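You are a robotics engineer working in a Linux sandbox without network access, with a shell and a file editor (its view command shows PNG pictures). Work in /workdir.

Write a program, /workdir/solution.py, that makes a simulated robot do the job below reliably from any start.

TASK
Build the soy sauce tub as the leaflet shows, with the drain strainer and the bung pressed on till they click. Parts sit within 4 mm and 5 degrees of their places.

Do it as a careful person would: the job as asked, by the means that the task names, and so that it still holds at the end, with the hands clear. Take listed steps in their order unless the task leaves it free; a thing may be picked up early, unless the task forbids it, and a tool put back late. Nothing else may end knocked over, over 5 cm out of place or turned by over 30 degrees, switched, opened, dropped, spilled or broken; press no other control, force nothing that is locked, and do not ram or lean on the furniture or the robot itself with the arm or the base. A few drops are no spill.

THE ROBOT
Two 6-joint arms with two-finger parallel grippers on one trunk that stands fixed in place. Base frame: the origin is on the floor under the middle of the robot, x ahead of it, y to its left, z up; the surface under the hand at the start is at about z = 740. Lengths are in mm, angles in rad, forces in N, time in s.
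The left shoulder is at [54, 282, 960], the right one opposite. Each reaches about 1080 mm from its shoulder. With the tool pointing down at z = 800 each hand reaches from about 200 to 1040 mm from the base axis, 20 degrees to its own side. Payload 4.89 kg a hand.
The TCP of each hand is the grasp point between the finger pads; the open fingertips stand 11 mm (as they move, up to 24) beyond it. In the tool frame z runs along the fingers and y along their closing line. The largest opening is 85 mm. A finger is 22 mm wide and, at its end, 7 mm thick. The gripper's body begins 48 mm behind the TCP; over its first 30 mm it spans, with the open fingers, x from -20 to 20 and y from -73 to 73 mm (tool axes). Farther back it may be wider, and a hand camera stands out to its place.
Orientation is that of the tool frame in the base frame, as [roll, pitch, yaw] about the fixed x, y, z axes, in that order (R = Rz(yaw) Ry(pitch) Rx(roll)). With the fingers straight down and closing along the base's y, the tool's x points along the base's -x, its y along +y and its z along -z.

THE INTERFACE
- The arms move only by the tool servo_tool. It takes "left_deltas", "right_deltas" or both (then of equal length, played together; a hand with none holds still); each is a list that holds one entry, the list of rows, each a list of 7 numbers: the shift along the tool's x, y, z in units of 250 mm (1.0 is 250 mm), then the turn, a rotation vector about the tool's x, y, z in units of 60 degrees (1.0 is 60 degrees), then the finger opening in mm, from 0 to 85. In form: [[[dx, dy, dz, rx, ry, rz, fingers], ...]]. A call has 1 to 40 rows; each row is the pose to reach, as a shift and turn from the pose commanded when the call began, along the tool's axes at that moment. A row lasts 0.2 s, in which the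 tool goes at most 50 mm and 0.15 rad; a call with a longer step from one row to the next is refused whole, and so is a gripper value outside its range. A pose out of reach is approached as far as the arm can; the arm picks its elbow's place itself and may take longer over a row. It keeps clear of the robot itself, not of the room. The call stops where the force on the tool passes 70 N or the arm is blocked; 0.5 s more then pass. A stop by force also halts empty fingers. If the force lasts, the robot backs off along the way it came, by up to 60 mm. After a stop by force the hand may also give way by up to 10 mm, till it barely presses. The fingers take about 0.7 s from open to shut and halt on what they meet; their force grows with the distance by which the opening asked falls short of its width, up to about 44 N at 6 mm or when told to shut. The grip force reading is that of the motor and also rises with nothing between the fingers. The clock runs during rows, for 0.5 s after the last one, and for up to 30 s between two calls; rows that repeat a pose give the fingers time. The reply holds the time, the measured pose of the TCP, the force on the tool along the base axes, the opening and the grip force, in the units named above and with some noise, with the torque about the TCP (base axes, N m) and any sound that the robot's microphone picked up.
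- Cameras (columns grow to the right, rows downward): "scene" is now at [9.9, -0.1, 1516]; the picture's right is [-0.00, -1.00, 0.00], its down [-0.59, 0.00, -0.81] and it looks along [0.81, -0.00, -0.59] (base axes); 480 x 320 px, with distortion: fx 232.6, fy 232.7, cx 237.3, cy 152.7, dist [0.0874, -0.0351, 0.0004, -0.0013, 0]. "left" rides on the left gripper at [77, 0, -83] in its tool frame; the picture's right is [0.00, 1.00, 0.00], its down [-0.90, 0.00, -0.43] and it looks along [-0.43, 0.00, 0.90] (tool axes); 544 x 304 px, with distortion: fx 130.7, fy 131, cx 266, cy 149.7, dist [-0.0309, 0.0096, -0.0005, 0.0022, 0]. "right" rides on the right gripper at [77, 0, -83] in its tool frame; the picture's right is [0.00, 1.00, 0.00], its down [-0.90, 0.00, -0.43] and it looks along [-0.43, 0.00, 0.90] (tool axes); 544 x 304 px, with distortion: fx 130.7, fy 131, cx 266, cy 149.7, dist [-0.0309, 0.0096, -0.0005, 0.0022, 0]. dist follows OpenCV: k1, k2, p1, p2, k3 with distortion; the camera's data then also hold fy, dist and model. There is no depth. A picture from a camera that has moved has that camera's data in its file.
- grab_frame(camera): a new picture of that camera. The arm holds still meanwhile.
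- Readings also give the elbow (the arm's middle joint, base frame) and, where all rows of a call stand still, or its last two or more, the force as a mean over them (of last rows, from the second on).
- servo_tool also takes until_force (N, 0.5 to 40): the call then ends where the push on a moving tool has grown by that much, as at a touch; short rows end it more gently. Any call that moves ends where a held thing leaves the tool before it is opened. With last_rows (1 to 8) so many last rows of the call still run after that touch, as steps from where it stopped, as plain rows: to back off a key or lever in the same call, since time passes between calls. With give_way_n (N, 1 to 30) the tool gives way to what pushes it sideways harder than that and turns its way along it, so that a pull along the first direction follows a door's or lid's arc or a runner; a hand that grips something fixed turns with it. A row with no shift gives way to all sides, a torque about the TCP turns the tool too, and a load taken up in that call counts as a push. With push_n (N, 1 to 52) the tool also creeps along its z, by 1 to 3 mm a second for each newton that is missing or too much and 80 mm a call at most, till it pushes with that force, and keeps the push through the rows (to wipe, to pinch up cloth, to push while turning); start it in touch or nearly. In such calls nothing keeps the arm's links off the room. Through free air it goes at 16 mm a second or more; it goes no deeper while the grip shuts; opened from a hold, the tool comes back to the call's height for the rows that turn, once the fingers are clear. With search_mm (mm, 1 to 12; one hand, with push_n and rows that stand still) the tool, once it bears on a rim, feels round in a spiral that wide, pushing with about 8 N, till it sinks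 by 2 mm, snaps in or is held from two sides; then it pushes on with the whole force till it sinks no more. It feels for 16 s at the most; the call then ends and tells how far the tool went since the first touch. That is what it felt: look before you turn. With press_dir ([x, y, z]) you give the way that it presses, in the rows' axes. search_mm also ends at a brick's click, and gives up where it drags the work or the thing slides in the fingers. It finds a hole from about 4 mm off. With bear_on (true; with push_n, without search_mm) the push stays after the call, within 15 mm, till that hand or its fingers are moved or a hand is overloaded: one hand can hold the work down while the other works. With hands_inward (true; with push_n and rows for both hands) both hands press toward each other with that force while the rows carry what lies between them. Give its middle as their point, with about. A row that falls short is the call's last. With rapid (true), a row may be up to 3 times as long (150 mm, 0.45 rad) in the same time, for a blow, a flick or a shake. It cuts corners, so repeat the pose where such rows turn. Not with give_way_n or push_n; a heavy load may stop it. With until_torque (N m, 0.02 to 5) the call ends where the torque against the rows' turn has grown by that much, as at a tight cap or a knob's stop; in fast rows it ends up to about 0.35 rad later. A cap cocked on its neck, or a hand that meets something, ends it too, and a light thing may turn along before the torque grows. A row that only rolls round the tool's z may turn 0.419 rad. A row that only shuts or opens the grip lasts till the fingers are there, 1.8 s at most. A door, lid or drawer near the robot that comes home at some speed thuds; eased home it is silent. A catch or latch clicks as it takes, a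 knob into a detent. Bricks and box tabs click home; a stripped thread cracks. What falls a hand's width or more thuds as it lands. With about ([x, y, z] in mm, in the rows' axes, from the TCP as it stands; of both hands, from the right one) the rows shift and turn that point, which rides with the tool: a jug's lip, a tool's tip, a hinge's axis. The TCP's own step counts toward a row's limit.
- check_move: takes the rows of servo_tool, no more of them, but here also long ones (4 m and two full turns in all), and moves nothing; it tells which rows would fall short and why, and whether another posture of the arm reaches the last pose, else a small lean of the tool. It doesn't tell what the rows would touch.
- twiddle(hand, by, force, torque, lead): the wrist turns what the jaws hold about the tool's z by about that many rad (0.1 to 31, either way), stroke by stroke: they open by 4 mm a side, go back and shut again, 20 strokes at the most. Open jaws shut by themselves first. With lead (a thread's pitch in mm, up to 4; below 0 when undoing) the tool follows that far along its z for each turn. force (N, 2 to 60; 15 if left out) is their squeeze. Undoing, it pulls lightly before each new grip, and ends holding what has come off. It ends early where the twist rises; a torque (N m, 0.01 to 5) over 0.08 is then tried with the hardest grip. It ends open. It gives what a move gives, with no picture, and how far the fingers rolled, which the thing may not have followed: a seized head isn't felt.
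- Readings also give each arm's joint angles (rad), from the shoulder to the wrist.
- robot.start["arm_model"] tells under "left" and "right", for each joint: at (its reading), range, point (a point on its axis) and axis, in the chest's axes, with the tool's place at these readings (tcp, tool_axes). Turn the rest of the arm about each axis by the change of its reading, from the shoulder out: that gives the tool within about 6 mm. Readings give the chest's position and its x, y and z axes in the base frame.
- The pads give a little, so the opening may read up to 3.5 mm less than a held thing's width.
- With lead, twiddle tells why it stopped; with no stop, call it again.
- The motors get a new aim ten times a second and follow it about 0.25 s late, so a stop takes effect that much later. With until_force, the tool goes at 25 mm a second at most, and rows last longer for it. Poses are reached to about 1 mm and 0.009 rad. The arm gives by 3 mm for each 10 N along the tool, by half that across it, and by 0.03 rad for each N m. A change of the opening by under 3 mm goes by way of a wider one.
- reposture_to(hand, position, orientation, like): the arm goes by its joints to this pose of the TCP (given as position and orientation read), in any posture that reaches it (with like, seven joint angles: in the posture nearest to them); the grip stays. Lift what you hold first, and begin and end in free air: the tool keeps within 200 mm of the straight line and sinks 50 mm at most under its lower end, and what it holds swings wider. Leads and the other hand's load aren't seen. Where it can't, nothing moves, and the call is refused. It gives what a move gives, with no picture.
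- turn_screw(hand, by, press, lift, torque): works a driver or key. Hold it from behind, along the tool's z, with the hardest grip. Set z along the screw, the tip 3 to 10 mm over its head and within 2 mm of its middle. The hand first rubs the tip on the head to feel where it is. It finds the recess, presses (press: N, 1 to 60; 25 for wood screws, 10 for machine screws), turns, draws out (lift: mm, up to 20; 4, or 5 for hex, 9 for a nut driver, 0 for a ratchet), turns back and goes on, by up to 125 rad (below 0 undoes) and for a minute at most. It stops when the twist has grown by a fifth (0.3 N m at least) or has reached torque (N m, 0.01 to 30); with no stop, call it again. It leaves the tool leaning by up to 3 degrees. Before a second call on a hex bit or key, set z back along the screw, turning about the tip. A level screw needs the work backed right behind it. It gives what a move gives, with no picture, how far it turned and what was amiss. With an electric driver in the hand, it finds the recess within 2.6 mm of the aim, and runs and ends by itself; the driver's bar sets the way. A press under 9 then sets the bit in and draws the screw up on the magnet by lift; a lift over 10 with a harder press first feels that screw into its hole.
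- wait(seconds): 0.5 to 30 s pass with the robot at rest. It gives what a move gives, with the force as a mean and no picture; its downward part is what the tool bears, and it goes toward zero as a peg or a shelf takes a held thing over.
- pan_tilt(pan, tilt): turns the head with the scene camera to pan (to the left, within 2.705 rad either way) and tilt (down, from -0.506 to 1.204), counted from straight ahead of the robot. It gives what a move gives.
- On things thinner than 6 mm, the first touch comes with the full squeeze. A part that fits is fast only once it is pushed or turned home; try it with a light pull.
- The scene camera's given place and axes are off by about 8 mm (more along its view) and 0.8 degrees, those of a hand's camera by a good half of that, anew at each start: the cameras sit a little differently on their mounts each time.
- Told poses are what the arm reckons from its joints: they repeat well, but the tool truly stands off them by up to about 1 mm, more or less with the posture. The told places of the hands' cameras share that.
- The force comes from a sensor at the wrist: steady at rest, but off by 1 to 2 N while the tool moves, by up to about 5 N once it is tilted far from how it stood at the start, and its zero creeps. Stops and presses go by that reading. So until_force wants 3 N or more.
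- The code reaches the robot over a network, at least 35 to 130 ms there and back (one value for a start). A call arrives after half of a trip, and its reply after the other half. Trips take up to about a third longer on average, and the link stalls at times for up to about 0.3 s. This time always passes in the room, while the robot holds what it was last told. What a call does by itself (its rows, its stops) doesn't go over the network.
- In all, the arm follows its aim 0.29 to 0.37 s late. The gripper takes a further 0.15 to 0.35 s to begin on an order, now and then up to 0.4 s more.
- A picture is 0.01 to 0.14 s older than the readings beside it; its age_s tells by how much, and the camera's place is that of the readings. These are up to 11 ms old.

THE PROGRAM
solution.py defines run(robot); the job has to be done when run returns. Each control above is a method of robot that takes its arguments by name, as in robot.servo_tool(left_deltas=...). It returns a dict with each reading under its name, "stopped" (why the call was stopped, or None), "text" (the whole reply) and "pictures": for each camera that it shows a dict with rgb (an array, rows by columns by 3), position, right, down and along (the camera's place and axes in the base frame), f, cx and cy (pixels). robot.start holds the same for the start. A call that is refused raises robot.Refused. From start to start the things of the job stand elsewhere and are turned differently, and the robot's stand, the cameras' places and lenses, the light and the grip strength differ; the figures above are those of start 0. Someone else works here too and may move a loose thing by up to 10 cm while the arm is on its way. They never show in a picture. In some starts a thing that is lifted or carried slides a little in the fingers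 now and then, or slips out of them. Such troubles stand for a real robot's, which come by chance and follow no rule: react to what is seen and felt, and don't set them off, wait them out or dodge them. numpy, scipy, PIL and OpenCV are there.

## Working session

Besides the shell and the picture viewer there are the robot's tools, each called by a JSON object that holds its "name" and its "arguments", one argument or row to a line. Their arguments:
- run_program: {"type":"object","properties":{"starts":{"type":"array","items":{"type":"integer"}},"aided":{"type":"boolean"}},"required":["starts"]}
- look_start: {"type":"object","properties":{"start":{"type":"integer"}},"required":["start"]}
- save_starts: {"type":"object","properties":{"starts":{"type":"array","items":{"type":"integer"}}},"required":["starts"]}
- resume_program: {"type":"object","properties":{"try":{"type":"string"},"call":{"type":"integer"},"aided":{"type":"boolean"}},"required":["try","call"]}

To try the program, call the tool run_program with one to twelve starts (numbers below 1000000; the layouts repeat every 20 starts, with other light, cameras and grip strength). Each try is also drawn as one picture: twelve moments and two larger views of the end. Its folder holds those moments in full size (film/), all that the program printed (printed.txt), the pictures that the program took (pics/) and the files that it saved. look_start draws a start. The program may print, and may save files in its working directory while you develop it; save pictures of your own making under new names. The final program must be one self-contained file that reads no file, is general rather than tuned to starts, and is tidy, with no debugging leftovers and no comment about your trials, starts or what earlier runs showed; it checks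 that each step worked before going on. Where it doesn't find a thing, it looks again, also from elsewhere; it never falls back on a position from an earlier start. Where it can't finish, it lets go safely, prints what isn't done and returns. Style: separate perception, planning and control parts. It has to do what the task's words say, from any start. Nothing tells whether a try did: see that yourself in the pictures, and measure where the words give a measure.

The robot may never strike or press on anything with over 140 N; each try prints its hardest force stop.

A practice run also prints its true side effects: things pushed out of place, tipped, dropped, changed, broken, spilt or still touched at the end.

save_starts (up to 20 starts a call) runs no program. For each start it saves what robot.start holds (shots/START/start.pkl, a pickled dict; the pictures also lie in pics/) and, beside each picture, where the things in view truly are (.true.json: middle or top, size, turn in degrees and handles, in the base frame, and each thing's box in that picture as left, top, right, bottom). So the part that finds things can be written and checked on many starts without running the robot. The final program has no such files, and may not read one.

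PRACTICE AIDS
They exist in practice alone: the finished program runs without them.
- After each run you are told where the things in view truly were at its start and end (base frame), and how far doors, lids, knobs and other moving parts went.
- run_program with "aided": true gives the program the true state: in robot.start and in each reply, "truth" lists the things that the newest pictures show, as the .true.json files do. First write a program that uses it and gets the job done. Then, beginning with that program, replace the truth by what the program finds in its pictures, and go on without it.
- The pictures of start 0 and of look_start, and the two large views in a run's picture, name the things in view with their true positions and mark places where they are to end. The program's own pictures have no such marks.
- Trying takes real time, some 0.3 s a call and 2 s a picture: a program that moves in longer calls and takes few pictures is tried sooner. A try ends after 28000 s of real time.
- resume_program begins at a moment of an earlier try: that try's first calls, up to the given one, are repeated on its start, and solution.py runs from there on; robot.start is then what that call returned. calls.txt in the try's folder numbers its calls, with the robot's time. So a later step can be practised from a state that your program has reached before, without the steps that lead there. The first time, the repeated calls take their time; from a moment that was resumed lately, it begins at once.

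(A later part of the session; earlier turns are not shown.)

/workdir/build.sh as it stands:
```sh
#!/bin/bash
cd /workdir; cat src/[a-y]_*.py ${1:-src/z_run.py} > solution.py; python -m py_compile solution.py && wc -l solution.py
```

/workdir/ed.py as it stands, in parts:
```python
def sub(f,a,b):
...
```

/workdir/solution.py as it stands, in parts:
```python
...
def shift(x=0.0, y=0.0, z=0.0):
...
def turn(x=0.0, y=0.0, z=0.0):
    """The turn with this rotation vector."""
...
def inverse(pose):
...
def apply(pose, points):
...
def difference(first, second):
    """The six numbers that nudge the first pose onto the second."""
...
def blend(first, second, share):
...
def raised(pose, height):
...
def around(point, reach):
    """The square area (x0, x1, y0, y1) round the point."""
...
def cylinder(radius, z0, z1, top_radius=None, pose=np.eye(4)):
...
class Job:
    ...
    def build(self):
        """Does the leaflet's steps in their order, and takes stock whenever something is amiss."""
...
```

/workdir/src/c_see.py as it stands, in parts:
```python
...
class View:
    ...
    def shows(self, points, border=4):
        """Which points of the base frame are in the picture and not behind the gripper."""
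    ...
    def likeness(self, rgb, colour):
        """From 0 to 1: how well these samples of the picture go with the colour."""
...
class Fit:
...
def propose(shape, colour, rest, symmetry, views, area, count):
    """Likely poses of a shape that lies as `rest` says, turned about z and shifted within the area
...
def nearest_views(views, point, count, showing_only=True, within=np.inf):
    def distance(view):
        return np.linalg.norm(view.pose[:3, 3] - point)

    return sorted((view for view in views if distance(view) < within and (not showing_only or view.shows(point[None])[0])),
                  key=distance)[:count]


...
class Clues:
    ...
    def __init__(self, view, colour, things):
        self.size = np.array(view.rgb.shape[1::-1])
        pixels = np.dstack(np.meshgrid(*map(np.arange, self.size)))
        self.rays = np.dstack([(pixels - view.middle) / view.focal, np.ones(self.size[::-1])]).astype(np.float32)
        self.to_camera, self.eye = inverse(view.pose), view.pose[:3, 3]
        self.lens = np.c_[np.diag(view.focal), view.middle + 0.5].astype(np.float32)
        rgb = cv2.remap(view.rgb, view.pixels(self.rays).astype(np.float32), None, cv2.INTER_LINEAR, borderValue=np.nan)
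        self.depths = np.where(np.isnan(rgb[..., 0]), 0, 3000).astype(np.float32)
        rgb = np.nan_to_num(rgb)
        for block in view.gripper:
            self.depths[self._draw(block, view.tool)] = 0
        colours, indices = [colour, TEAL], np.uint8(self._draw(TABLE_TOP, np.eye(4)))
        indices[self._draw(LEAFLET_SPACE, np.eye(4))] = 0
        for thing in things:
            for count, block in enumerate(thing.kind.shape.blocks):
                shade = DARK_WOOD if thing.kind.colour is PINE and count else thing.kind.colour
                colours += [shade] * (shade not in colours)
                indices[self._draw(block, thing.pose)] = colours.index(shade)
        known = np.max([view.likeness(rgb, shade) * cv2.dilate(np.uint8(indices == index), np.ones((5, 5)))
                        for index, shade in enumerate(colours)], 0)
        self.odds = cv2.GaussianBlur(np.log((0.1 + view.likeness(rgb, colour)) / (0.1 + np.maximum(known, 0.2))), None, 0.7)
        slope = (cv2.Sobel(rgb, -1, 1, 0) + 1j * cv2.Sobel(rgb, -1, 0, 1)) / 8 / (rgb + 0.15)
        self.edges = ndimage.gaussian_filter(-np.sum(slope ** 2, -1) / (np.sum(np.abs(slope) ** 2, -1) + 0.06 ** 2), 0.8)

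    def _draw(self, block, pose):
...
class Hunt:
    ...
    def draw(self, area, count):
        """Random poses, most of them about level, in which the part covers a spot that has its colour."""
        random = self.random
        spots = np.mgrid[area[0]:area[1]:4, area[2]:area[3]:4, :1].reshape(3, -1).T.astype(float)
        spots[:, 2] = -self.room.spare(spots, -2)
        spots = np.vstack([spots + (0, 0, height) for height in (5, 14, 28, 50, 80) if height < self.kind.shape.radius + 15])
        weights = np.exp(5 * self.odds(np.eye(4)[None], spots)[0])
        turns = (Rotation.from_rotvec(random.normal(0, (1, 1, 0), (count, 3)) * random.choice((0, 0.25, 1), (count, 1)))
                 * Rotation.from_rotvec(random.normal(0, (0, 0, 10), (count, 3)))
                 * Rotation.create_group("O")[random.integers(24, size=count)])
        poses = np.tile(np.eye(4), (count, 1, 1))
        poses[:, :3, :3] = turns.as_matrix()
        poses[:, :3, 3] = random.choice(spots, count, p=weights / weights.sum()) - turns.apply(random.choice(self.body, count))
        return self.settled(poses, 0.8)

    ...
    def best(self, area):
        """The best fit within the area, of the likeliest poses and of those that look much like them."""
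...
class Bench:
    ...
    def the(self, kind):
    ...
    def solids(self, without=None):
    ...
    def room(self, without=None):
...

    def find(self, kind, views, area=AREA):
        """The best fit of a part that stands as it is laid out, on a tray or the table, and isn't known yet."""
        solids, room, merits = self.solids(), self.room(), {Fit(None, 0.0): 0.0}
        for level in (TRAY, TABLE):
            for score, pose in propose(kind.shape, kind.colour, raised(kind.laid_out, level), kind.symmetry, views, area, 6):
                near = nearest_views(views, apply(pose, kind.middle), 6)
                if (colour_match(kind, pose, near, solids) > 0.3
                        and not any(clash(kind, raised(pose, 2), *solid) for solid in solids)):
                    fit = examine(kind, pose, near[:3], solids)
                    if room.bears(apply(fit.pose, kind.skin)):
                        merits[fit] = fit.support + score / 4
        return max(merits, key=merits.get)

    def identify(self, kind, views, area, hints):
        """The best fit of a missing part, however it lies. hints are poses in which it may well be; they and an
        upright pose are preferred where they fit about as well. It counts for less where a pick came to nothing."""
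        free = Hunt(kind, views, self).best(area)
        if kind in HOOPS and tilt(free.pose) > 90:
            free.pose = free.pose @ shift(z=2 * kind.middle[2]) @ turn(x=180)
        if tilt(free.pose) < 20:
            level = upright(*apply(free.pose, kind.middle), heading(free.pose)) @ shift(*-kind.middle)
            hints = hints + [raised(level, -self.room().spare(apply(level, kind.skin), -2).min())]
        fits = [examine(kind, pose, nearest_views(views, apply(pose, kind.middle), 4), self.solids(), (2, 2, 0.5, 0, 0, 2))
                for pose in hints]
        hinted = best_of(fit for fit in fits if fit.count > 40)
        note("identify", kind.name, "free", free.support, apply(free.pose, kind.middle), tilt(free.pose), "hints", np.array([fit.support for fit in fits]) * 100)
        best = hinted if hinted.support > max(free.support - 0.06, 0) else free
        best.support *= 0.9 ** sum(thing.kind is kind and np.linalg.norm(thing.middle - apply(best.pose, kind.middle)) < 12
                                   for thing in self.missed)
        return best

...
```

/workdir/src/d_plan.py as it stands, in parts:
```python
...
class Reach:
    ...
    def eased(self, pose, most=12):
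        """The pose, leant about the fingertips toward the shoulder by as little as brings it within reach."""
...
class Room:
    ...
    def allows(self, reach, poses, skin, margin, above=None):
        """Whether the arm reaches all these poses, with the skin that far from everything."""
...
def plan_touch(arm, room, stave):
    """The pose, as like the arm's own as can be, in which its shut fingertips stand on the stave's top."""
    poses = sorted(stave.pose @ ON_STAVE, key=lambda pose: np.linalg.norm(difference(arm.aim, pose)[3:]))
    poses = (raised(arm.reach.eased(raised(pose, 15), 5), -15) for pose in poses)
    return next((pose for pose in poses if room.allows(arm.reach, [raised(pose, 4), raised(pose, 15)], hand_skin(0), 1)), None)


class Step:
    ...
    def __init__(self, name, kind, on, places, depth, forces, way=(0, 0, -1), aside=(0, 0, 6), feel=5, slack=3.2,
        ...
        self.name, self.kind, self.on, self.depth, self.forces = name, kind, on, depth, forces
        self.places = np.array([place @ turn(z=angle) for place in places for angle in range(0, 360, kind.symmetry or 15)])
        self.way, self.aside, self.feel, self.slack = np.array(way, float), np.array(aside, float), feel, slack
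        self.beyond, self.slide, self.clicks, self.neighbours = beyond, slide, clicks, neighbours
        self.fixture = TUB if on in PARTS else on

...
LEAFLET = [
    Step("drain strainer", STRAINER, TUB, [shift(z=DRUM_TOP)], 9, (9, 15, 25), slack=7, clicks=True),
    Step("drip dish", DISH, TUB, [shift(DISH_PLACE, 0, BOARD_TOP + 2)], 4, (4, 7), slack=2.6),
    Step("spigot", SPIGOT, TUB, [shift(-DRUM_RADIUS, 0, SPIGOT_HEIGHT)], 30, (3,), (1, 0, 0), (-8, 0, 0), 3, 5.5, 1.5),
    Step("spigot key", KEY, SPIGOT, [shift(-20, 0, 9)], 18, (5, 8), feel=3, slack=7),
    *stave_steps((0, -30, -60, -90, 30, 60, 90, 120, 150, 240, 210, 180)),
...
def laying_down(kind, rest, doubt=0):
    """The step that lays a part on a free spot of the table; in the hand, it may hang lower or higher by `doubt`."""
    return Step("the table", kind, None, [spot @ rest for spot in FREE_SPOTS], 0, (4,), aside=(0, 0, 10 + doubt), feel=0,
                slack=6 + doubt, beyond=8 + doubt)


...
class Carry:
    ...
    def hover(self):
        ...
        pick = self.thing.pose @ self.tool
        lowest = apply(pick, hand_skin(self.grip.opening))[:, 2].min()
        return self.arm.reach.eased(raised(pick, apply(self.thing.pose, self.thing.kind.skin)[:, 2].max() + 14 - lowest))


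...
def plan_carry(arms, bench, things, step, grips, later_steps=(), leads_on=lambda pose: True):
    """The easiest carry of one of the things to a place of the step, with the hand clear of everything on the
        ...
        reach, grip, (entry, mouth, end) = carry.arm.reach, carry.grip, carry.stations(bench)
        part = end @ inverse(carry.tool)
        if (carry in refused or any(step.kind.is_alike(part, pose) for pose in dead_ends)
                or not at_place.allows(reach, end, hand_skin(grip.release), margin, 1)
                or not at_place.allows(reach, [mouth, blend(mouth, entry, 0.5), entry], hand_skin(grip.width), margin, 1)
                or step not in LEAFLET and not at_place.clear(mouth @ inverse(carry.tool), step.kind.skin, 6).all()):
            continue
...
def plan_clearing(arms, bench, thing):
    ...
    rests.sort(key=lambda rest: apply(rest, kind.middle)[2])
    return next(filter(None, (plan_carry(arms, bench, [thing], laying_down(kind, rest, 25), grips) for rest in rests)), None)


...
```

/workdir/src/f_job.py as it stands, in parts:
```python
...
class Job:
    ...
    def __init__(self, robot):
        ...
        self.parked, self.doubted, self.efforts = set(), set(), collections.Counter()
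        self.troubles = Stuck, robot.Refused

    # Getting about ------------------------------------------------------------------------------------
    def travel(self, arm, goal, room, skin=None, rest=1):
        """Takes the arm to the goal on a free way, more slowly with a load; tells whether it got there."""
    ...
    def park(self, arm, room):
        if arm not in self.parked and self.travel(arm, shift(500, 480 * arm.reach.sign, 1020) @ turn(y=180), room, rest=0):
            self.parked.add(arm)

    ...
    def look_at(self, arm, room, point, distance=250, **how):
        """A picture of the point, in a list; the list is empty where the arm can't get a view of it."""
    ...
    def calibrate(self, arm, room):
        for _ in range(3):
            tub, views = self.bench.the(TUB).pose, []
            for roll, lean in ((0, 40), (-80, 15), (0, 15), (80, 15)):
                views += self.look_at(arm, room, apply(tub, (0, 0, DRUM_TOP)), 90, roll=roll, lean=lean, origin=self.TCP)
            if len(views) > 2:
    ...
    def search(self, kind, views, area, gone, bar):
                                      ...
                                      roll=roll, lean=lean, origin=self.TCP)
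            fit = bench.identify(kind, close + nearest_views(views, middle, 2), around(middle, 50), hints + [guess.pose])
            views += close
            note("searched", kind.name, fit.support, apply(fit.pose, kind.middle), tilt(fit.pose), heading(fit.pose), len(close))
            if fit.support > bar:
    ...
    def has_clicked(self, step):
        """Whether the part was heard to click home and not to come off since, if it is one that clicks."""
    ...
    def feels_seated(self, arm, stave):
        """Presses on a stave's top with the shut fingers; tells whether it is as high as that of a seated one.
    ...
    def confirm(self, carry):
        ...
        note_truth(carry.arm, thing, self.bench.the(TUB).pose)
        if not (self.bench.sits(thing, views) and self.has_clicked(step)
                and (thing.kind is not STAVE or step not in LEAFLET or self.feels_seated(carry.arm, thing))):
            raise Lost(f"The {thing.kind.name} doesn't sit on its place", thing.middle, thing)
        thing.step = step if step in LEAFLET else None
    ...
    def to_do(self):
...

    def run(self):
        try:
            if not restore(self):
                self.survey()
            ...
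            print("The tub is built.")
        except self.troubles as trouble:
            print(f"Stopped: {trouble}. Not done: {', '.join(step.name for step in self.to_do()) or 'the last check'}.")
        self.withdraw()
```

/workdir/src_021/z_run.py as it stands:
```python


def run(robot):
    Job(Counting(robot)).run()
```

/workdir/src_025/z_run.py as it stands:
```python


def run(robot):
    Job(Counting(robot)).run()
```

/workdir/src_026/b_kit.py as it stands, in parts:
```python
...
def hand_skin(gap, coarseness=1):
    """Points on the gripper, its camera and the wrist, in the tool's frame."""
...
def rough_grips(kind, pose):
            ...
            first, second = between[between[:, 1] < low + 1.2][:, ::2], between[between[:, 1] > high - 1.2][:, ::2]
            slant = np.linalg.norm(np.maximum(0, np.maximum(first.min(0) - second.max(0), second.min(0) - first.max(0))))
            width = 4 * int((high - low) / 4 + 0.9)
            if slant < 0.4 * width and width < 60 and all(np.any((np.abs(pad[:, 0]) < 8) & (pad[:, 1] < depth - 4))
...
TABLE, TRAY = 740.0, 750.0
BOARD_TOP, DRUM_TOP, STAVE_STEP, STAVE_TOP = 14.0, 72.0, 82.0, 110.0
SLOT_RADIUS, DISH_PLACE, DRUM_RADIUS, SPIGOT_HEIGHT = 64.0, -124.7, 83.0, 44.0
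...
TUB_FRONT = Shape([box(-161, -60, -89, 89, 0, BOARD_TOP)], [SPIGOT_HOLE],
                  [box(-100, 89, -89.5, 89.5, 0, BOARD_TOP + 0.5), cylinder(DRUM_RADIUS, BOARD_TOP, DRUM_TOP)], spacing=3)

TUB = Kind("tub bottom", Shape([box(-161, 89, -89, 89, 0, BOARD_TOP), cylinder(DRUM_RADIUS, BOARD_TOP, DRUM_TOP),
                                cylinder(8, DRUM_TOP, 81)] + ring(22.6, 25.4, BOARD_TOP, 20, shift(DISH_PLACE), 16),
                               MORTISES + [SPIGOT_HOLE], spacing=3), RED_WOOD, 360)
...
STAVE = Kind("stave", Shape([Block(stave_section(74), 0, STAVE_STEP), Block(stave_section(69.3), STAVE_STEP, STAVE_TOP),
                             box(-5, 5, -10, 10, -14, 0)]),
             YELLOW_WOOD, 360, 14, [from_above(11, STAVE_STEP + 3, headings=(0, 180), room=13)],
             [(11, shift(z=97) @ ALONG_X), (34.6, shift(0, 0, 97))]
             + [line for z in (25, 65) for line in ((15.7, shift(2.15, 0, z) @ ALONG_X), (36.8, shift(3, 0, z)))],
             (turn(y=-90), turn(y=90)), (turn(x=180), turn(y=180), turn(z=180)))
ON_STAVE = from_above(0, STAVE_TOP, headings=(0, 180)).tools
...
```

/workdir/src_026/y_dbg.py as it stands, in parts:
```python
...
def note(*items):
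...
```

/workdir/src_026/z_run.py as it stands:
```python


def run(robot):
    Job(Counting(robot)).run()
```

```bash
cd /workdir; python - <<'E'
from ed import sub
sub('b_kit.py','''            slant = np.linalg.norm(np.maximum(0, np.maximum(first.min(0) - second.max(0), second.min(0) - first.max(0))))
''','''            apart = np.maximum(first.min(0) - second.max(0), second.min(0) - first.max(0))
            slant = np.linalg.norm(np.maximum(0, apart))
''')
sub('b_kit.py','''cylinder(DRUM_RADIUS, BOARD_TOP, DRUM_TOP)], spacing=3)

TUB =''','''cylinder(DRUM_RADIUS, BOARD_TOP, DRUM_TOP)],
                  spacing=3)

TUB =''')
sub('c_see.py','''    return sorted((view for view in views if distance(view) < within and (not showing_only or view.shows(point[None])[0])),
                  key=distance)[:count]
''','''    near = sorted((view for view in views if distance(view) < within), key=distance)
    return [view for view in near if not showing_only or view.shows(point[None])[0]][:count]
''')
sub('c_see.py','''        self.odds = cv2.GaussianBlur(np.log((0.1 + view.likeness(rgb, colour)) / (0.1 + np.maximum(known, 0.2))), None, 0.7)
''','''        odds = (0.1 + view.likeness(rgb, colour)) / (0.1 + np.maximum(known, 0.2))
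        self.odds = cv2.GaussianBlur(np.log(odds), None, 0.7)
''')
sub('c_see.py','''        self.edges = ndimage.gaussian_filter(-np.sum(slope ** 2, -1) / (np.sum(np.abs(slope) ** 2, -1) + 0.06 ** 2), 0.8)
''','''        edges = -np.sum(slope ** 2, -1) / (np.sum(np.abs(slope) ** 2, -1) + 0.06 ** 2)
        self.edges = ndimage.gaussian_filter(edges, 0.8)
''')
sub('c_see.py','''        spots = np.vstack([spots + (0, 0, height) for height in (5, 14, 28, 50, 80) if height < self.kind.shape.radius + 15])
''','''        spots = np.vstack([spots + (0, 0, height) for height in (5, 14, 28, 50, 80)
                           if height < self.kind.shape.radius + 15])
''')
sub('c_see.py','''        poses[:, :3, 3] = random.choice(spots, count, p=weights / weights.sum()) - turns.apply(random.choice(self.body, count))
''','''        poses[:, :3, 3] = (random.choice(spots, count, p=weights / weights.sum())
                           - turns.apply(random.choice(self.body, count)))
''')
sub('c_see.py','''        for level in (TRAY, TABLE):
            for score, pose in propose(kind.shape, kind.colour, raised(kind.laid_out, level), kind.symmetry, views, area, 6):
''','''        for rest in (raised(kind.laid_out, TRAY), raised(kind.laid_out, TABLE)):
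            for score, pose in propose(kind.shape, kind.colour, rest, kind.symmetry, views, self.AREA, 6):
''')
sub('c_see.py','def find(self, kind, views, area=AREA):','def find(self, kind, views):')
sub('c_see.py','''nearest_views(views, apply(pose, kind.middle), 4), self.solids(), (2, 2, 0.5, 0, 0, 2))
                for pose in hints]''','''nearest_views(views, apply(pose, kind.middle), 4), self.solids(),
                        (2, 2, 0.5, 0, 0, 2)) for pose in hints]''')
sub('c_see.py','''        best.support *= 0.9 ** sum(thing.kind is kind and np.linalg.norm(thing.middle - apply(best.pose, kind.middle)) < 12
                                   for thing in self.missed)
''','''        middle = apply(best.pose, kind.middle)
        best.support *= 0.9 ** sum(thing.kind is kind and np.linalg.norm(thing.middle - middle) < 12
                                   for thing in self.missed)
''')
sub('d_plan.py','''    poses = sorted(stave.pose @ ON_STAVE, key=lambda pose: np.linalg.norm(difference(arm.aim, pose)[3:]))
    poses = (raised(arm.reach.eased(raised(pose, 15), 5), -15) for pose in poses)
    return next((pose for pose in poses if room.allows(arm.reach, [raised(pose, 4), raised(pose, 15)], hand_skin(0), 1)), None)
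''','''    for pose in sorted(stave.pose @ ON_STAVE, key=lambda pose: np.linalg.norm(difference(arm.aim, pose)[3:])):
        above = arm.reach.eased(raised(pose, 15), 5)
        if room.allows(arm.reach, [above, raised(above, -11)], hand_skin(0), 1):
            return raised(above, -15)
    return None
''')
sub('d_plan.py','''        self.places = np.array([place @ turn(z=angle) for place in places for angle in range(0, 360, kind.symmetry or 15)])
''','''        self.places = np.array([place @ turn(z=angle)
                                for place in places for angle in range(0, 360, kind.symmetry or 15)])
''')
sub('d_plan.py','''(4,), aside=(0, 0, 10 + doubt), feel=0,
                slack=6 + doubt''','''(4,), aside=(0, 0, 10 + doubt),
                feel=0, slack=6 + doubt''')
sub('d_plan.py','''        return self.arm.reach.eased(raised(pick, apply(self.thing.pose, self.thing.kind.skin)[:, 2].max() + 14 - lowest))
''','''        top = apply(self.thing.pose, self.thing.kind.skin)[:, 2].max()
        return self.arm.reach.eased(raised(pick, top + 14 - lowest))
''')
sub('d_plan.py','''        part = end @ inverse(carry.tool)
''','''        part, approach = end @ inverse(carry.tool), [entry, blend(mouth, entry, 0.5), mouth]
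''')
sub('d_plan.py','reach, [mouth, blend(mouth, entry, 0.5), entry], hand_skin','reach, approach, hand_skin')
sub('d_plan.py','''    return next(filter(None, (plan_carry(arms, bench, [thing], laying_down(kind, rest, 25), grips) for rest in rests)), None)
''','''    plans = (plan_carry(arms, bench, [thing], laying_down(kind, rest, 25), grips) for rest in rests)
    return next(filter(None, plans), None)
''')
sub('f_job.py','''        if arm not in self.parked and self.travel(arm, shift(500, 480 * arm.reach.sign, 1020) @ turn(y=180), room, rest=0):
''','''        aside = shift(500, 480 * arm.reach.sign, 1020) @ turn(y=180)
        if arm not in self.parked and self.travel(arm, aside, room, rest=0):
''')
sub('f_job.py','''            tub, views = self.bench.the(TUB).pose, []
''','''            tub, views = self.bench.the(TUB).pose, []
            top = apply(tub, (0, 0, DRUM_TOP))
''')
sub('f_job.py','self.look_at(arm, room, apply(tub, (0, 0, DRUM_TOP)), 90,','self.look_at(arm, room, top, 90,')
sub('f_job.py','''            fit = bench.identify(kind, close + nearest_views(views, middle, 2), around(middle, 50), hints + [guess.pose])
''','''            fit = bench.identify(kind, close + nearest_views(views, middle, 2), around(middle, 50),
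                                 hints + [guess.pose])
''')
sub('f_job.py','''        self.troubles = Stuck, robot.Refused
''','')
sub('f_job.py','''        except self.troubles as trouble:
            print(f"Stopped: {trouble}. Not done: {', '.join(step.name for step in self.to_do()) or 'the last check'}.")
''','''        except Exception as trouble:
            undone = ", ".join(step.name for step in self.to_do()) or "the last check"
            print(f"Stopped: {trouble}. Not done: {undone}.")
''')
sub('f_job.py','''    def run(self):
        try:''','''    def run(self):
        """Builds the tub. Whatever stops that, the hands let go safely."""
        try:''')
sub('f_job.py','''        if not (self.bench.sits(thing, views) and self.has_clicked(step)
                and (thing.kind is not STAVE or step not in LEAFLET or self.feels_seated(carry.arm, thing))):
''','''        sits = self.bench.sits(thing, views) and self.has_clicked(step)
        if sits and thing.kind is STAVE and step.on is TUB:
            sits = self.feels_seated(carry.arm, thing)
        if not sits:
''')
E
python final.py; cp solution.py /tmp/final_a.py; python sim.py 9 13 0 | cut -c1-70; rm -f log.txt; sed -n '/^# The job/,$p' solution.py
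```

```text
2047 lines; longest 120
The tub is built.
9 [872.  -67.4] 1 notouch 0 sim 486 cpu 12 slowest 0.7 r5 l0 r0 r0 r50
The tub is built.
13 [870. -74.] 0 notouch 0 sim 483 cpu 12 slowest 0.7 r5 l0 r0 r0 r50(
The tub is built.
0 [871.6 -30.4] 9 notouch 0 sim 495 cpu 12 slowest 0.7 r10 l0 r0 r0 l5
# The job
# ======================================================================================================

class Lost(Exception):
    """Something is not as it was thought to be: what, the point round which to look, and the part in doubt, if any."""


class Job:
    VIEWS = {"right": ((700, -350), (870, -350), (740, -40)), "left": ((700, 300), (870, 330), (870, 150), (700, 130))}
    MORE_VIEWS = ((620, -200), (780, -520), (920, -200), (620, 0), (780, 240), (620, 420), (920, 440), (940, 60))
    TCP = np.zeros(3)
    # A carry counts as one effort, and as three where the part has to be put back.
    MOST_EFFORT, MOST_EFFORT_IN_ALL = 9, 45

    def __init__(self, robot):
        self.sounds, self.bench = [], Bench()
        self.arms = [Arm(robot, side, self.sounds) for side in ("right", "left")]
        self.parked, self.doubted, self.efforts = set(), set(), collections.Counter()

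    # Getting about ------------------------------------------------------------------------------------

    def travel(self, arm, goal, room, skin=None, rest=1):
        """Takes the arm to the goal on a free way, more slowly with a load; tells whether it got there."""
        step = 48 if skin is None else 32
        skin = hand_skin(round(arm.opening)) if skin is None else skin
        way = plan_route(arm.reach, room, arm.aim, goal, skin)
        if way is None:
            return False
        self.parked.discard(arm)
        return arm.move(*way, step=step, rest=rest) and (not rest or np.linalg.norm(difference(goal, arm.pose)) < 5)

    def park(self, arm, room):
        aside = shift(500, 480 * arm.reach.sign, 1020) @ turn(y=180)
        if arm not in self.parked and self.travel(arm, aside, room, rest=0):
            self.parked.add(arm)

    def make_way(self, arm, room):
        for other in self.arms:
            if other is not arm:
                self.park(other, room)

    def look_at(self, arm, room, point, distance=250, **how):
        """A picture of the point, in a list; the list is empty where the arm can't get a view of it."""
        pose = plan_look(arm.reach, room, hand_skin(85), np.array(point, float), distance, **how)
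        if pose is None:
            return []
        self.make_way(arm, room)
        arm.opening = 85
        return [arm.look()] if self.travel(arm, pose, room) else []

    def arm_near(self, point):
        return self.arms[int(point[1] > 0)]

    # Finding things -----------------------------------------------------------------------------------

    def survey(self):
        """Finds the tub, calibrates both cameras on it and finds the trays and the parts."""
        high, views = Room([], TRAY + 130), []
        for arm in self.arms:
            for point in self.VIEWS[arm.side]:
                views += self.look_at(arm, high, (*point, TRAY))
            if self.bench.the(TUB) is None:
                self.locate(TUB, views[-1:], high)
            views += self.calibrate(arm, high)
        for kind in TRAYS:
            self.locate(kind, views, high)
        for point in self.MORE_VIEWS:
            self.bench.stock_rack(views)
            for kind in self.bench.missing():
                fit = self.bench.find(kind, views)
                if fit.support >= Bench.SURE:
                    self.bench.add(kind, fit.pose)
            if not self.bench.missing():
                return
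            views += self.look_at(self.arm_near(point), high, (*point, TRAY))
        self.take_stock(self.bench.the(TUB).middle)

    def locate(self, kind, views, room):
        """Finds the tub or a tray in these pictures, or else in new ones."""
        for point in ((760, -120), (760, 80), (900, -120), (900, 80), (780, -330), (780, 260), None):
            fit = self.bench.find_tub(views[-1:]) if kind is TUB else self.bench.find_tray(kind, views)
            if fit.support >= Bench.SURE:
                return self.bench.put(kind, fit.pose)
            if point:
                views = views + self.look_at(self.arm_near(point), room, (*point, TRAY))
        raise Stuck(f"the {kind.name} is nowhere to be seen")

    def calibrate(self, arm, room):
        for _ in range(3):
            tub, views = self.bench.the(TUB).pose, []
            top = apply(tub, (0, 0, DRUM_TOP))
            for roll, lean in ((0, 40), (-80, 15), (0, 15), (80, 15)):
                views += self.look_at(arm, room, top, 90, roll=roll, lean=lean, origin=self.TCP)
            if len(views) > 2:
                fit = calibrate(views, tub)
                front = face_front(views, fit.pose)
                if fit.support > 0.8 and front.support > 0.6:
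                    self.bench.put(TUB, front.pose)
                    return views
            arm.camera = Camera()
            self.locate(TUB, self.look_at(arm, room, tub[:3, 3]), room)
        raise Stuck(f"the {arm.side} camera can't be calibrated on the tub bottom")

    def take_stock(self, near, suspect=None):
        """Looks round the point, then over the whole table, till every part is accounted for."""
        bench, views, gone = self.bench, [], []
        x, y = np.clip(near[:2], (700, -520), (900, 400))
        rounds = [(self.arm_near(near), around((x, y), 250),
                   [(x + dx, y + dy) for dx, dy in ((0, 0), (-110, -80), (-110, 80), (40, 90), (40, -90))])]
        for arm in sorted(self.arms, key=lambda arm: arm is self.arm_near(near)):
            points = [point for point in self.MORE_VIEWS if self.arm_near(point) is arm]
            rounds.append((arm, around((790, 290 * arm.reach.sign), 350), [*self.VIEWS[arm.side], *points]))
        self.arms[0].wait(2)
        for (arm, area, points), bar in zip(rounds, (0.6, 0.55, 0.5)):
            room = bench.wary_room()
            fresh = [view for point in points for view in self.look_at(arm, room, (*point, TRAY), 240)]
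            views += fresh
            for kind in (TUB, *TRAYS):
                bench.follow(kind, fresh)
            if suspect in bench.things:
                bench.things.remove(suspect)
                gone.append(suspect)
            gone += bench.review(fresh)
            while views and any(self.search(kind, views, area, gone, bar) for kind in bench.missing()):
                pass
            if not bench.missing():
                return

    def search(self, kind, views, area, gone, bar):
        """Takes a close look at the likeliest places of a missing part; tells whether it was found with a support
        above the bar. It may still be where one of those that are gone was, or have dropped into its seat. A stave
        is set in anew even then, since the gap between two others looks much like one."""
        bench, step = self.bench, self.to_do()[0]
        seats = [step.base(bench) @ step.places[0]] if step.kind is kind else []
        hints = seats + [thing.pose for thing in gone if thing.kind is kind
                         and not any(clash(kind, thing.pose, kind.shape, other.pose) for other in bench.loose(kind))]
        for _ in range(2):
            guess = bench.identify(kind, views, area, hints)
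            if guess.support < 0.35:
                break
            middle, close = apply(guess.pose, kind.middle), []
            room = Room(bench.solids() + [(kind.shape, raised(guess.pose, 15))], TRAY + 30)
            for roll, lean in ((0, 30), (-100, 10), (100, 10)):
                close += self.look_at(self.arm_near(middle), room, middle, 55 + kind.shape.radius / 3,
                                      roll=roll, lean=lean, origin=self.TCP)
            fit = bench.identify(kind, close + nearest_views(views, middle, 2), around(middle, 50),
                                 hints + [guess.pose])
            views += close
            if fit.support > bar:
                thing = bench.add(kind, fit.pose)
                seated = any(kind.is_alike(fit.pose, seat, 3.5, 3.5) for seat in seats)
                if seated and self.has_clicked(step) and kind is not STAVE:
                    thing.on, thing.step = step.fixture, step
                return True
        return False

    # Handling one part --------------------------------------------------------------------------------

    def aim_at(self, carry):
        """Takes the hand over the part and sees from there whether it still lies as it did. The strainer has to
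        fit better than the others, since its steel takes on the colour of the tray."""
        arm, thing, room = carry.arm, carry.thing, self.bench.room()
        self.make_way(arm, room)
        arm.opening = carry.grip.opening
        if not self.travel(arm, carry.hover(), room):
            arm.failed_picks.append(thing.pose @ carry.tool)
            raise Lost(f"The hand can't get over the {thing.kind.name}", arm.pose[:3, 3])
        fit = self.bench.refit(thing, [arm.look()])
        off = difference(thing.pose, fit.pose)
        if fit.support < (0.5 if thing.kind is STRAINER else 0.4):
            raise self.miss(carry, f"The {thing.kind.name} isn't seen where it was")
        thing.pose = thing.pose @ shift(off[0]) if thing.racked and abs(off[1]) < 4 else fit.pose

    def pick(self, carry):
        """Grips the part and lifts it a little, unless it is held back."""
        arm, thing, grip = carry.arm, carry.thing, carry.grip
        pick = thing.pose @ carry.tool
        if arm.move(raised(pick, carry.hover()[2, 3] - pick[2, 3] - 12), pick, step=10, rest=1, until_force=8):
            arm.set_fingers(0)
            if grip.least < arm.gap < grip.width + 3.5:
                carry.tool = carry.tool @ nudge(difference(pick, arm.pose) * (1, 0, 1, 0, 1, 0))
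                free = arm.move(raised(arm.aim, 19), step=5, rest=1, until_force=4)
                self.check_hold(carry)
                if free:
                    return
                arm.move(raised(arm.aim, pick[2, 3] - arm.pose[2, 3]), step=5, rest=1, until_force=8)
            arm.set_fingers(grip.opening)
        arm.move(raised(arm.aim, carry.hover()[2, 3] - pick[2, 3]), step=15)
        raise self.miss(carry, f"The {thing.kind.name} couldn't be picked up")

    def miss(self, carry, what):
        """Notes a pick that came to nothing, so that another grip or another place is preferred next time."""
        carry.arm.failed_picks.append(carry.thing.pose @ carry.tool)
        self.bench.missed.append(carry.thing)
        return Lost(what, carry.thing.middle, carry.thing)

    def check_hold(self, carry):
        arm, thing = carry.arm, carry.thing
        if arm.gap < min(0.4 * carry.grip.width, carry.grip.least) or "left the tool" in (arm.reply["stopped"] or ""):
            thing.pose = arm.pose @ inverse(carry.tool)
            self.bench.things.remove(thing)
            raise Lost(f"The {thing.kind.name} slipped out of the hand", thing.middle)

    def measure(self, carry):
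        """Sees how the part sits in the hand and where its seat is; tells whether the seat was seen. Of an upright
        strainer or key, the grip tells more than the picture does."""
        arm, thing, step = carry.arm, carry.thing, carry.step
        view, thing.pose, thing.on = arm.look(), arm.pose @ inverse(carry.tool), None
        if not (carry.stood and thing.kind in (STRAINER, KEY)):
            fit = examine_held(thing.kind, thing.pose, view, self.bench.solids(thing), 1 if carry.stood else 3)
            if fit.support >= Bench.SURE:
                thing.pose, carry.tool = fit.pose, inverse(fit.pose) @ arm.pose
        return step.on is None or self.bench.check(step.fixture, [view])

    def bring(self, carry):
        """Carries the part to its entry and sets it straight there; tells whether it got there."""
        arrived = self.travel(carry.arm, carry.stations(self.bench)[0], self.bench.room(carry.thing), carry.skin())
        self.check_hold(carry)
        for _ in range(3):
            if not (arrived and self.measure(carry)):
                return False
            entry = carry.stations(self.bench)[0]
            if np.abs(difference(carry.arm.aim, entry)).max() < 5:
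                break
            carry.arm.move(entry, step=10, rest=1, until_force=6)
            self.check_hold(carry)
        return True

    def has_clicked(self, step):
        """Whether the part was heard to click home and not to come off since, if it is one that clicks."""
        return not step.clicks or [sound for sound in self.sounds if sound in ("snap", "pop")][-1:] == ["snap"]

    def is_in(self, step, short):
        return short <= step.slack and self.has_clicked(step)

    def push(self, carry, end, way):
        """Pushes till the part goes no farther; gives how far it is short of its place."""
        arm, step = carry.arm, carry.step
        short = (end[:3, 3] - arm.pose[:3, 3]) @ way
        for count, force in enumerate(step.forces + step.forces[-1:]):
            arm.move(shift(*way * (short + step.beyond)) @ arm.aim, step=4, rest=1, until_force=force)
            self.check_hold(carry)
            before, short = short, (end[:3, 3] - arm.pose[:3, 3]) @ way
            on_rim, at_rest = count and short > step.depth - 2, count and before - short < 0.4
            if on_rim or (short < 0.7 or at_rest) and self.has_clicked(step):
                break
        return short

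    def seat(self, carry):
        """Pushes the part into its seat, feeling round where it meets the rim; tells whether it is in."""
        arm, step = carry.arm, carry.step
        for width in (4, 6, 8, 8):
            (_, mouth, end), way = carry.stations(self.bench), step.base(self.bench)[:3, :3] @ step.way
            arm.move(mouth, step=8, rest=1, until_force=6)
            self.check_hold(carry)
            short = self.push(carry, end, way)
            if step.kind is STAVE and step.on and short > 0.6 * step.depth:
                # It stands on the rim, which tells how far it has slid in the fingers.
                carry.tool, end = raised(carry.tool, short - step.depth), raised(end, short - step.depth)
            if step.feel and not self.is_in(step, short):
                arm.send([arm.aim] * 2, push_n=step.feel, search_mm=width, press_dir=(way @ arm.aim[:3, :3]).tolist())
                short = self.push(carry, end, way)
            if self.is_in(step, short):
                return True
            arm.move(shift(*way * min(short - step.depth - 9, -5)) @ arm.aim, step=8, rest=1)
            self.check_hold(carry)
            self.measure(carry)
        return False

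    def let_go(self, carry):
        arm, thing = carry.arm, carry.thing
        thing.pose = arm.pose @ inverse(carry.tool)
        arm.set_fingers(carry.grip.release)
        arm.move(carry.hover(), step=15, rest=1)

    def put_back(self, carry, pose):
        """Returns the part to where it lay, or else sets it down on what is below it."""
        carry.step, carry.place = Step("its old place", carry.thing.kind, None, [pose], 14, (5,), feel=3), pose
        returned = self.bring(carry) and self.seat(carry)
        if not returned:
            carry.arm.set_down()
        self.let_go(carry)
        if returned:
            self.bench.things.remove(carry.thing)
            self.bench.add(carry.thing.kind, pose)

    def feels_seated(self, arm, stave):
        """Presses on a stave's top with the shut fingers; tells whether it is as high as that of a seated one.
        Where the hand can't get there, the stave has the benefit of the doubt."""
        room, opening = self.bench.room(), arm.opening
        touch, arm.opening = plan_touch(arm, room, stave), 0
        if touch is None or not self.travel(arm, raised(touch, 15), room, rest=0):
            arm.opening = opening
            return True
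        arm.move(raised(touch, -9), step=5, rest=1, until_force=6)
        height, arm.opening = arm.pose[2, 3] - touch[2, 3], opening
        arm.move(raised(arm.aim, 15 - min(height, 0)), step=15)
        return -4 < height < 3

    def confirm(self, carry):
        """Sees whether the part sits on its place, with the hand off it. One that was laid on the table may
        have rolled or tipped, and is looked for anew."""
        thing, step = carry.thing, carry.step
        if step.on is None:
            raise Lost(f"The {thing.kind.name} is laid down for a better grip", thing.middle, thing)
        views = [carry.arm.look()]
        self.bench.check(step.fixture, views)
        thing.pose, thing.on = step.base(self.bench) @ carry.place, step.fixture
        sits = self.bench.sits(thing, views) and self.has_clicked(step)
        if sits and thing.kind is STAVE and step.on is TUB:
            sits = self.feels_seated(carry.arm, thing)
        if not sits:
            raise Lost(f"The {thing.kind.name} doesn't sit on its place", thing.middle, thing)
        thing.step = step if step in LEAFLET else None

    def carry_out(self, carry):
        thing, step = carry.thing, carry.step
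        self.sounds.clear()
        self.aim_at(carry)
        origin = thing.pose
        self.pick(carry)
        if not (self.bring(carry) and self.seat(carry)):
            seat = carry.stations(self.bench)[2][:3, 3]
            carry.arm.failed_picks.append(origin @ carry.tool)
            self.efforts[step] += 2
            self.put_back(carry, origin)
            raise Lost(f"The {thing.kind.name} didn't go in and is put back", seat)
        self.let_go(carry)
        self.confirm(carry)

    # The whole ----------------------------------------------------------------------------------------

    def to_do(self):
        return [step for step in LEAFLET if not any(thing.step is step for thing in self.bench.things)]

    def advance(self):
        """Does the next step of the leaflet, or brings a fallen part nearer to it."""
        step, *later = self.to_do()
        self.efforts[step] += 1
        if self.efforts[step] > self.MOST_EFFORT or sum(self.efforts.values()) > self.MOST_EFFORT_IN_ALL:
            raise Stuck("too much went wrong")
        for looked_again in (False, True):
            carry = plan_step(self.arms, self.bench, step, [other for other in later if other.kind is step.kind])
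            if carry:
                return self.carry_out(carry)
            if not looked_again:
                thing = next(iter(self.bench.loose(step.kind)), None)
                self.take_stock((thing or self.bench.the(TUB)).middle, thing)
                if self.to_do()[:1] != [step]:
                    return None
        raise Stuck(f"no hand can bring the {step.kind.name} to its place" if self.bench.loose(step.kind)
                    else f"the {step.kind.name} is nowhere to be seen")

    def inspect(self):
        """Looks the finished tub over, in case a part that shows from outside has been knocked off its place."""
        bench, arm = self.bench, self.arm_near(self.bench.the(TUB).middle)
        for kinds in ((BUNG, LID, NARROW_HOOP), (KEY, SPIGOT, DISH, BROAD_HOOP)):
            views = self.look_at(arm, bench.room(), bench.the(kinds[0]).middle, 50, lean=30, origin=self.TCP)
            bench.check(TUB, views)
            for thing in map(bench.the, kinds):
                if thing.kind not in self.doubted and not bench.sits(thing, views, 7, 0.38):
                    thing.step = None
                    self.doubted.add(thing.kind)
                    raise Lost(f"The {thing.kind.name} seems to have left its place", thing.middle, thing)

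    def build(self):
        """Does the leaflet's steps in their order, and takes stock whenever something is amiss."""
        while True:
            try:
                if not self.to_do():
                    return self.inspect()
                self.advance()
            except Lost as lost:
                print(f"{lost.args[0]}; looking again.")
                self.take_stock(*lost.args[1:])

    def withdraw(self):
        """Sets down whatever a hand still holds and takes both hands out of the way."""
        for arm in self.arms:
            if arm.opening == 0 and arm.gap > 1:
                arm.set_down()
                arm.set_fingers(min(arm.gap + 12, 85))
            self.park(arm, self.bench.room() if not self.to_do() else self.bench.wary_room())

    def run(self):
        """Builds the tub. Whatever stops that, the hands let go safely."""
        try:
            self.survey()
            self.build()
            print("The tub is built.")
        except Exception as trouble:
            undone = ", ".join(step.name for step in self.to_do()) or "the last check"
            print(f"Stopped: {trouble}. Not done: {undone}.")
        self.withdraw()


def run(robot):
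    Job(robot).run()
```

```bash
cd /workdir
cmp solution.py /tmp/final_a.py && grep -c "note(\|open(\|pickle" solution.py
```

```text
0
```

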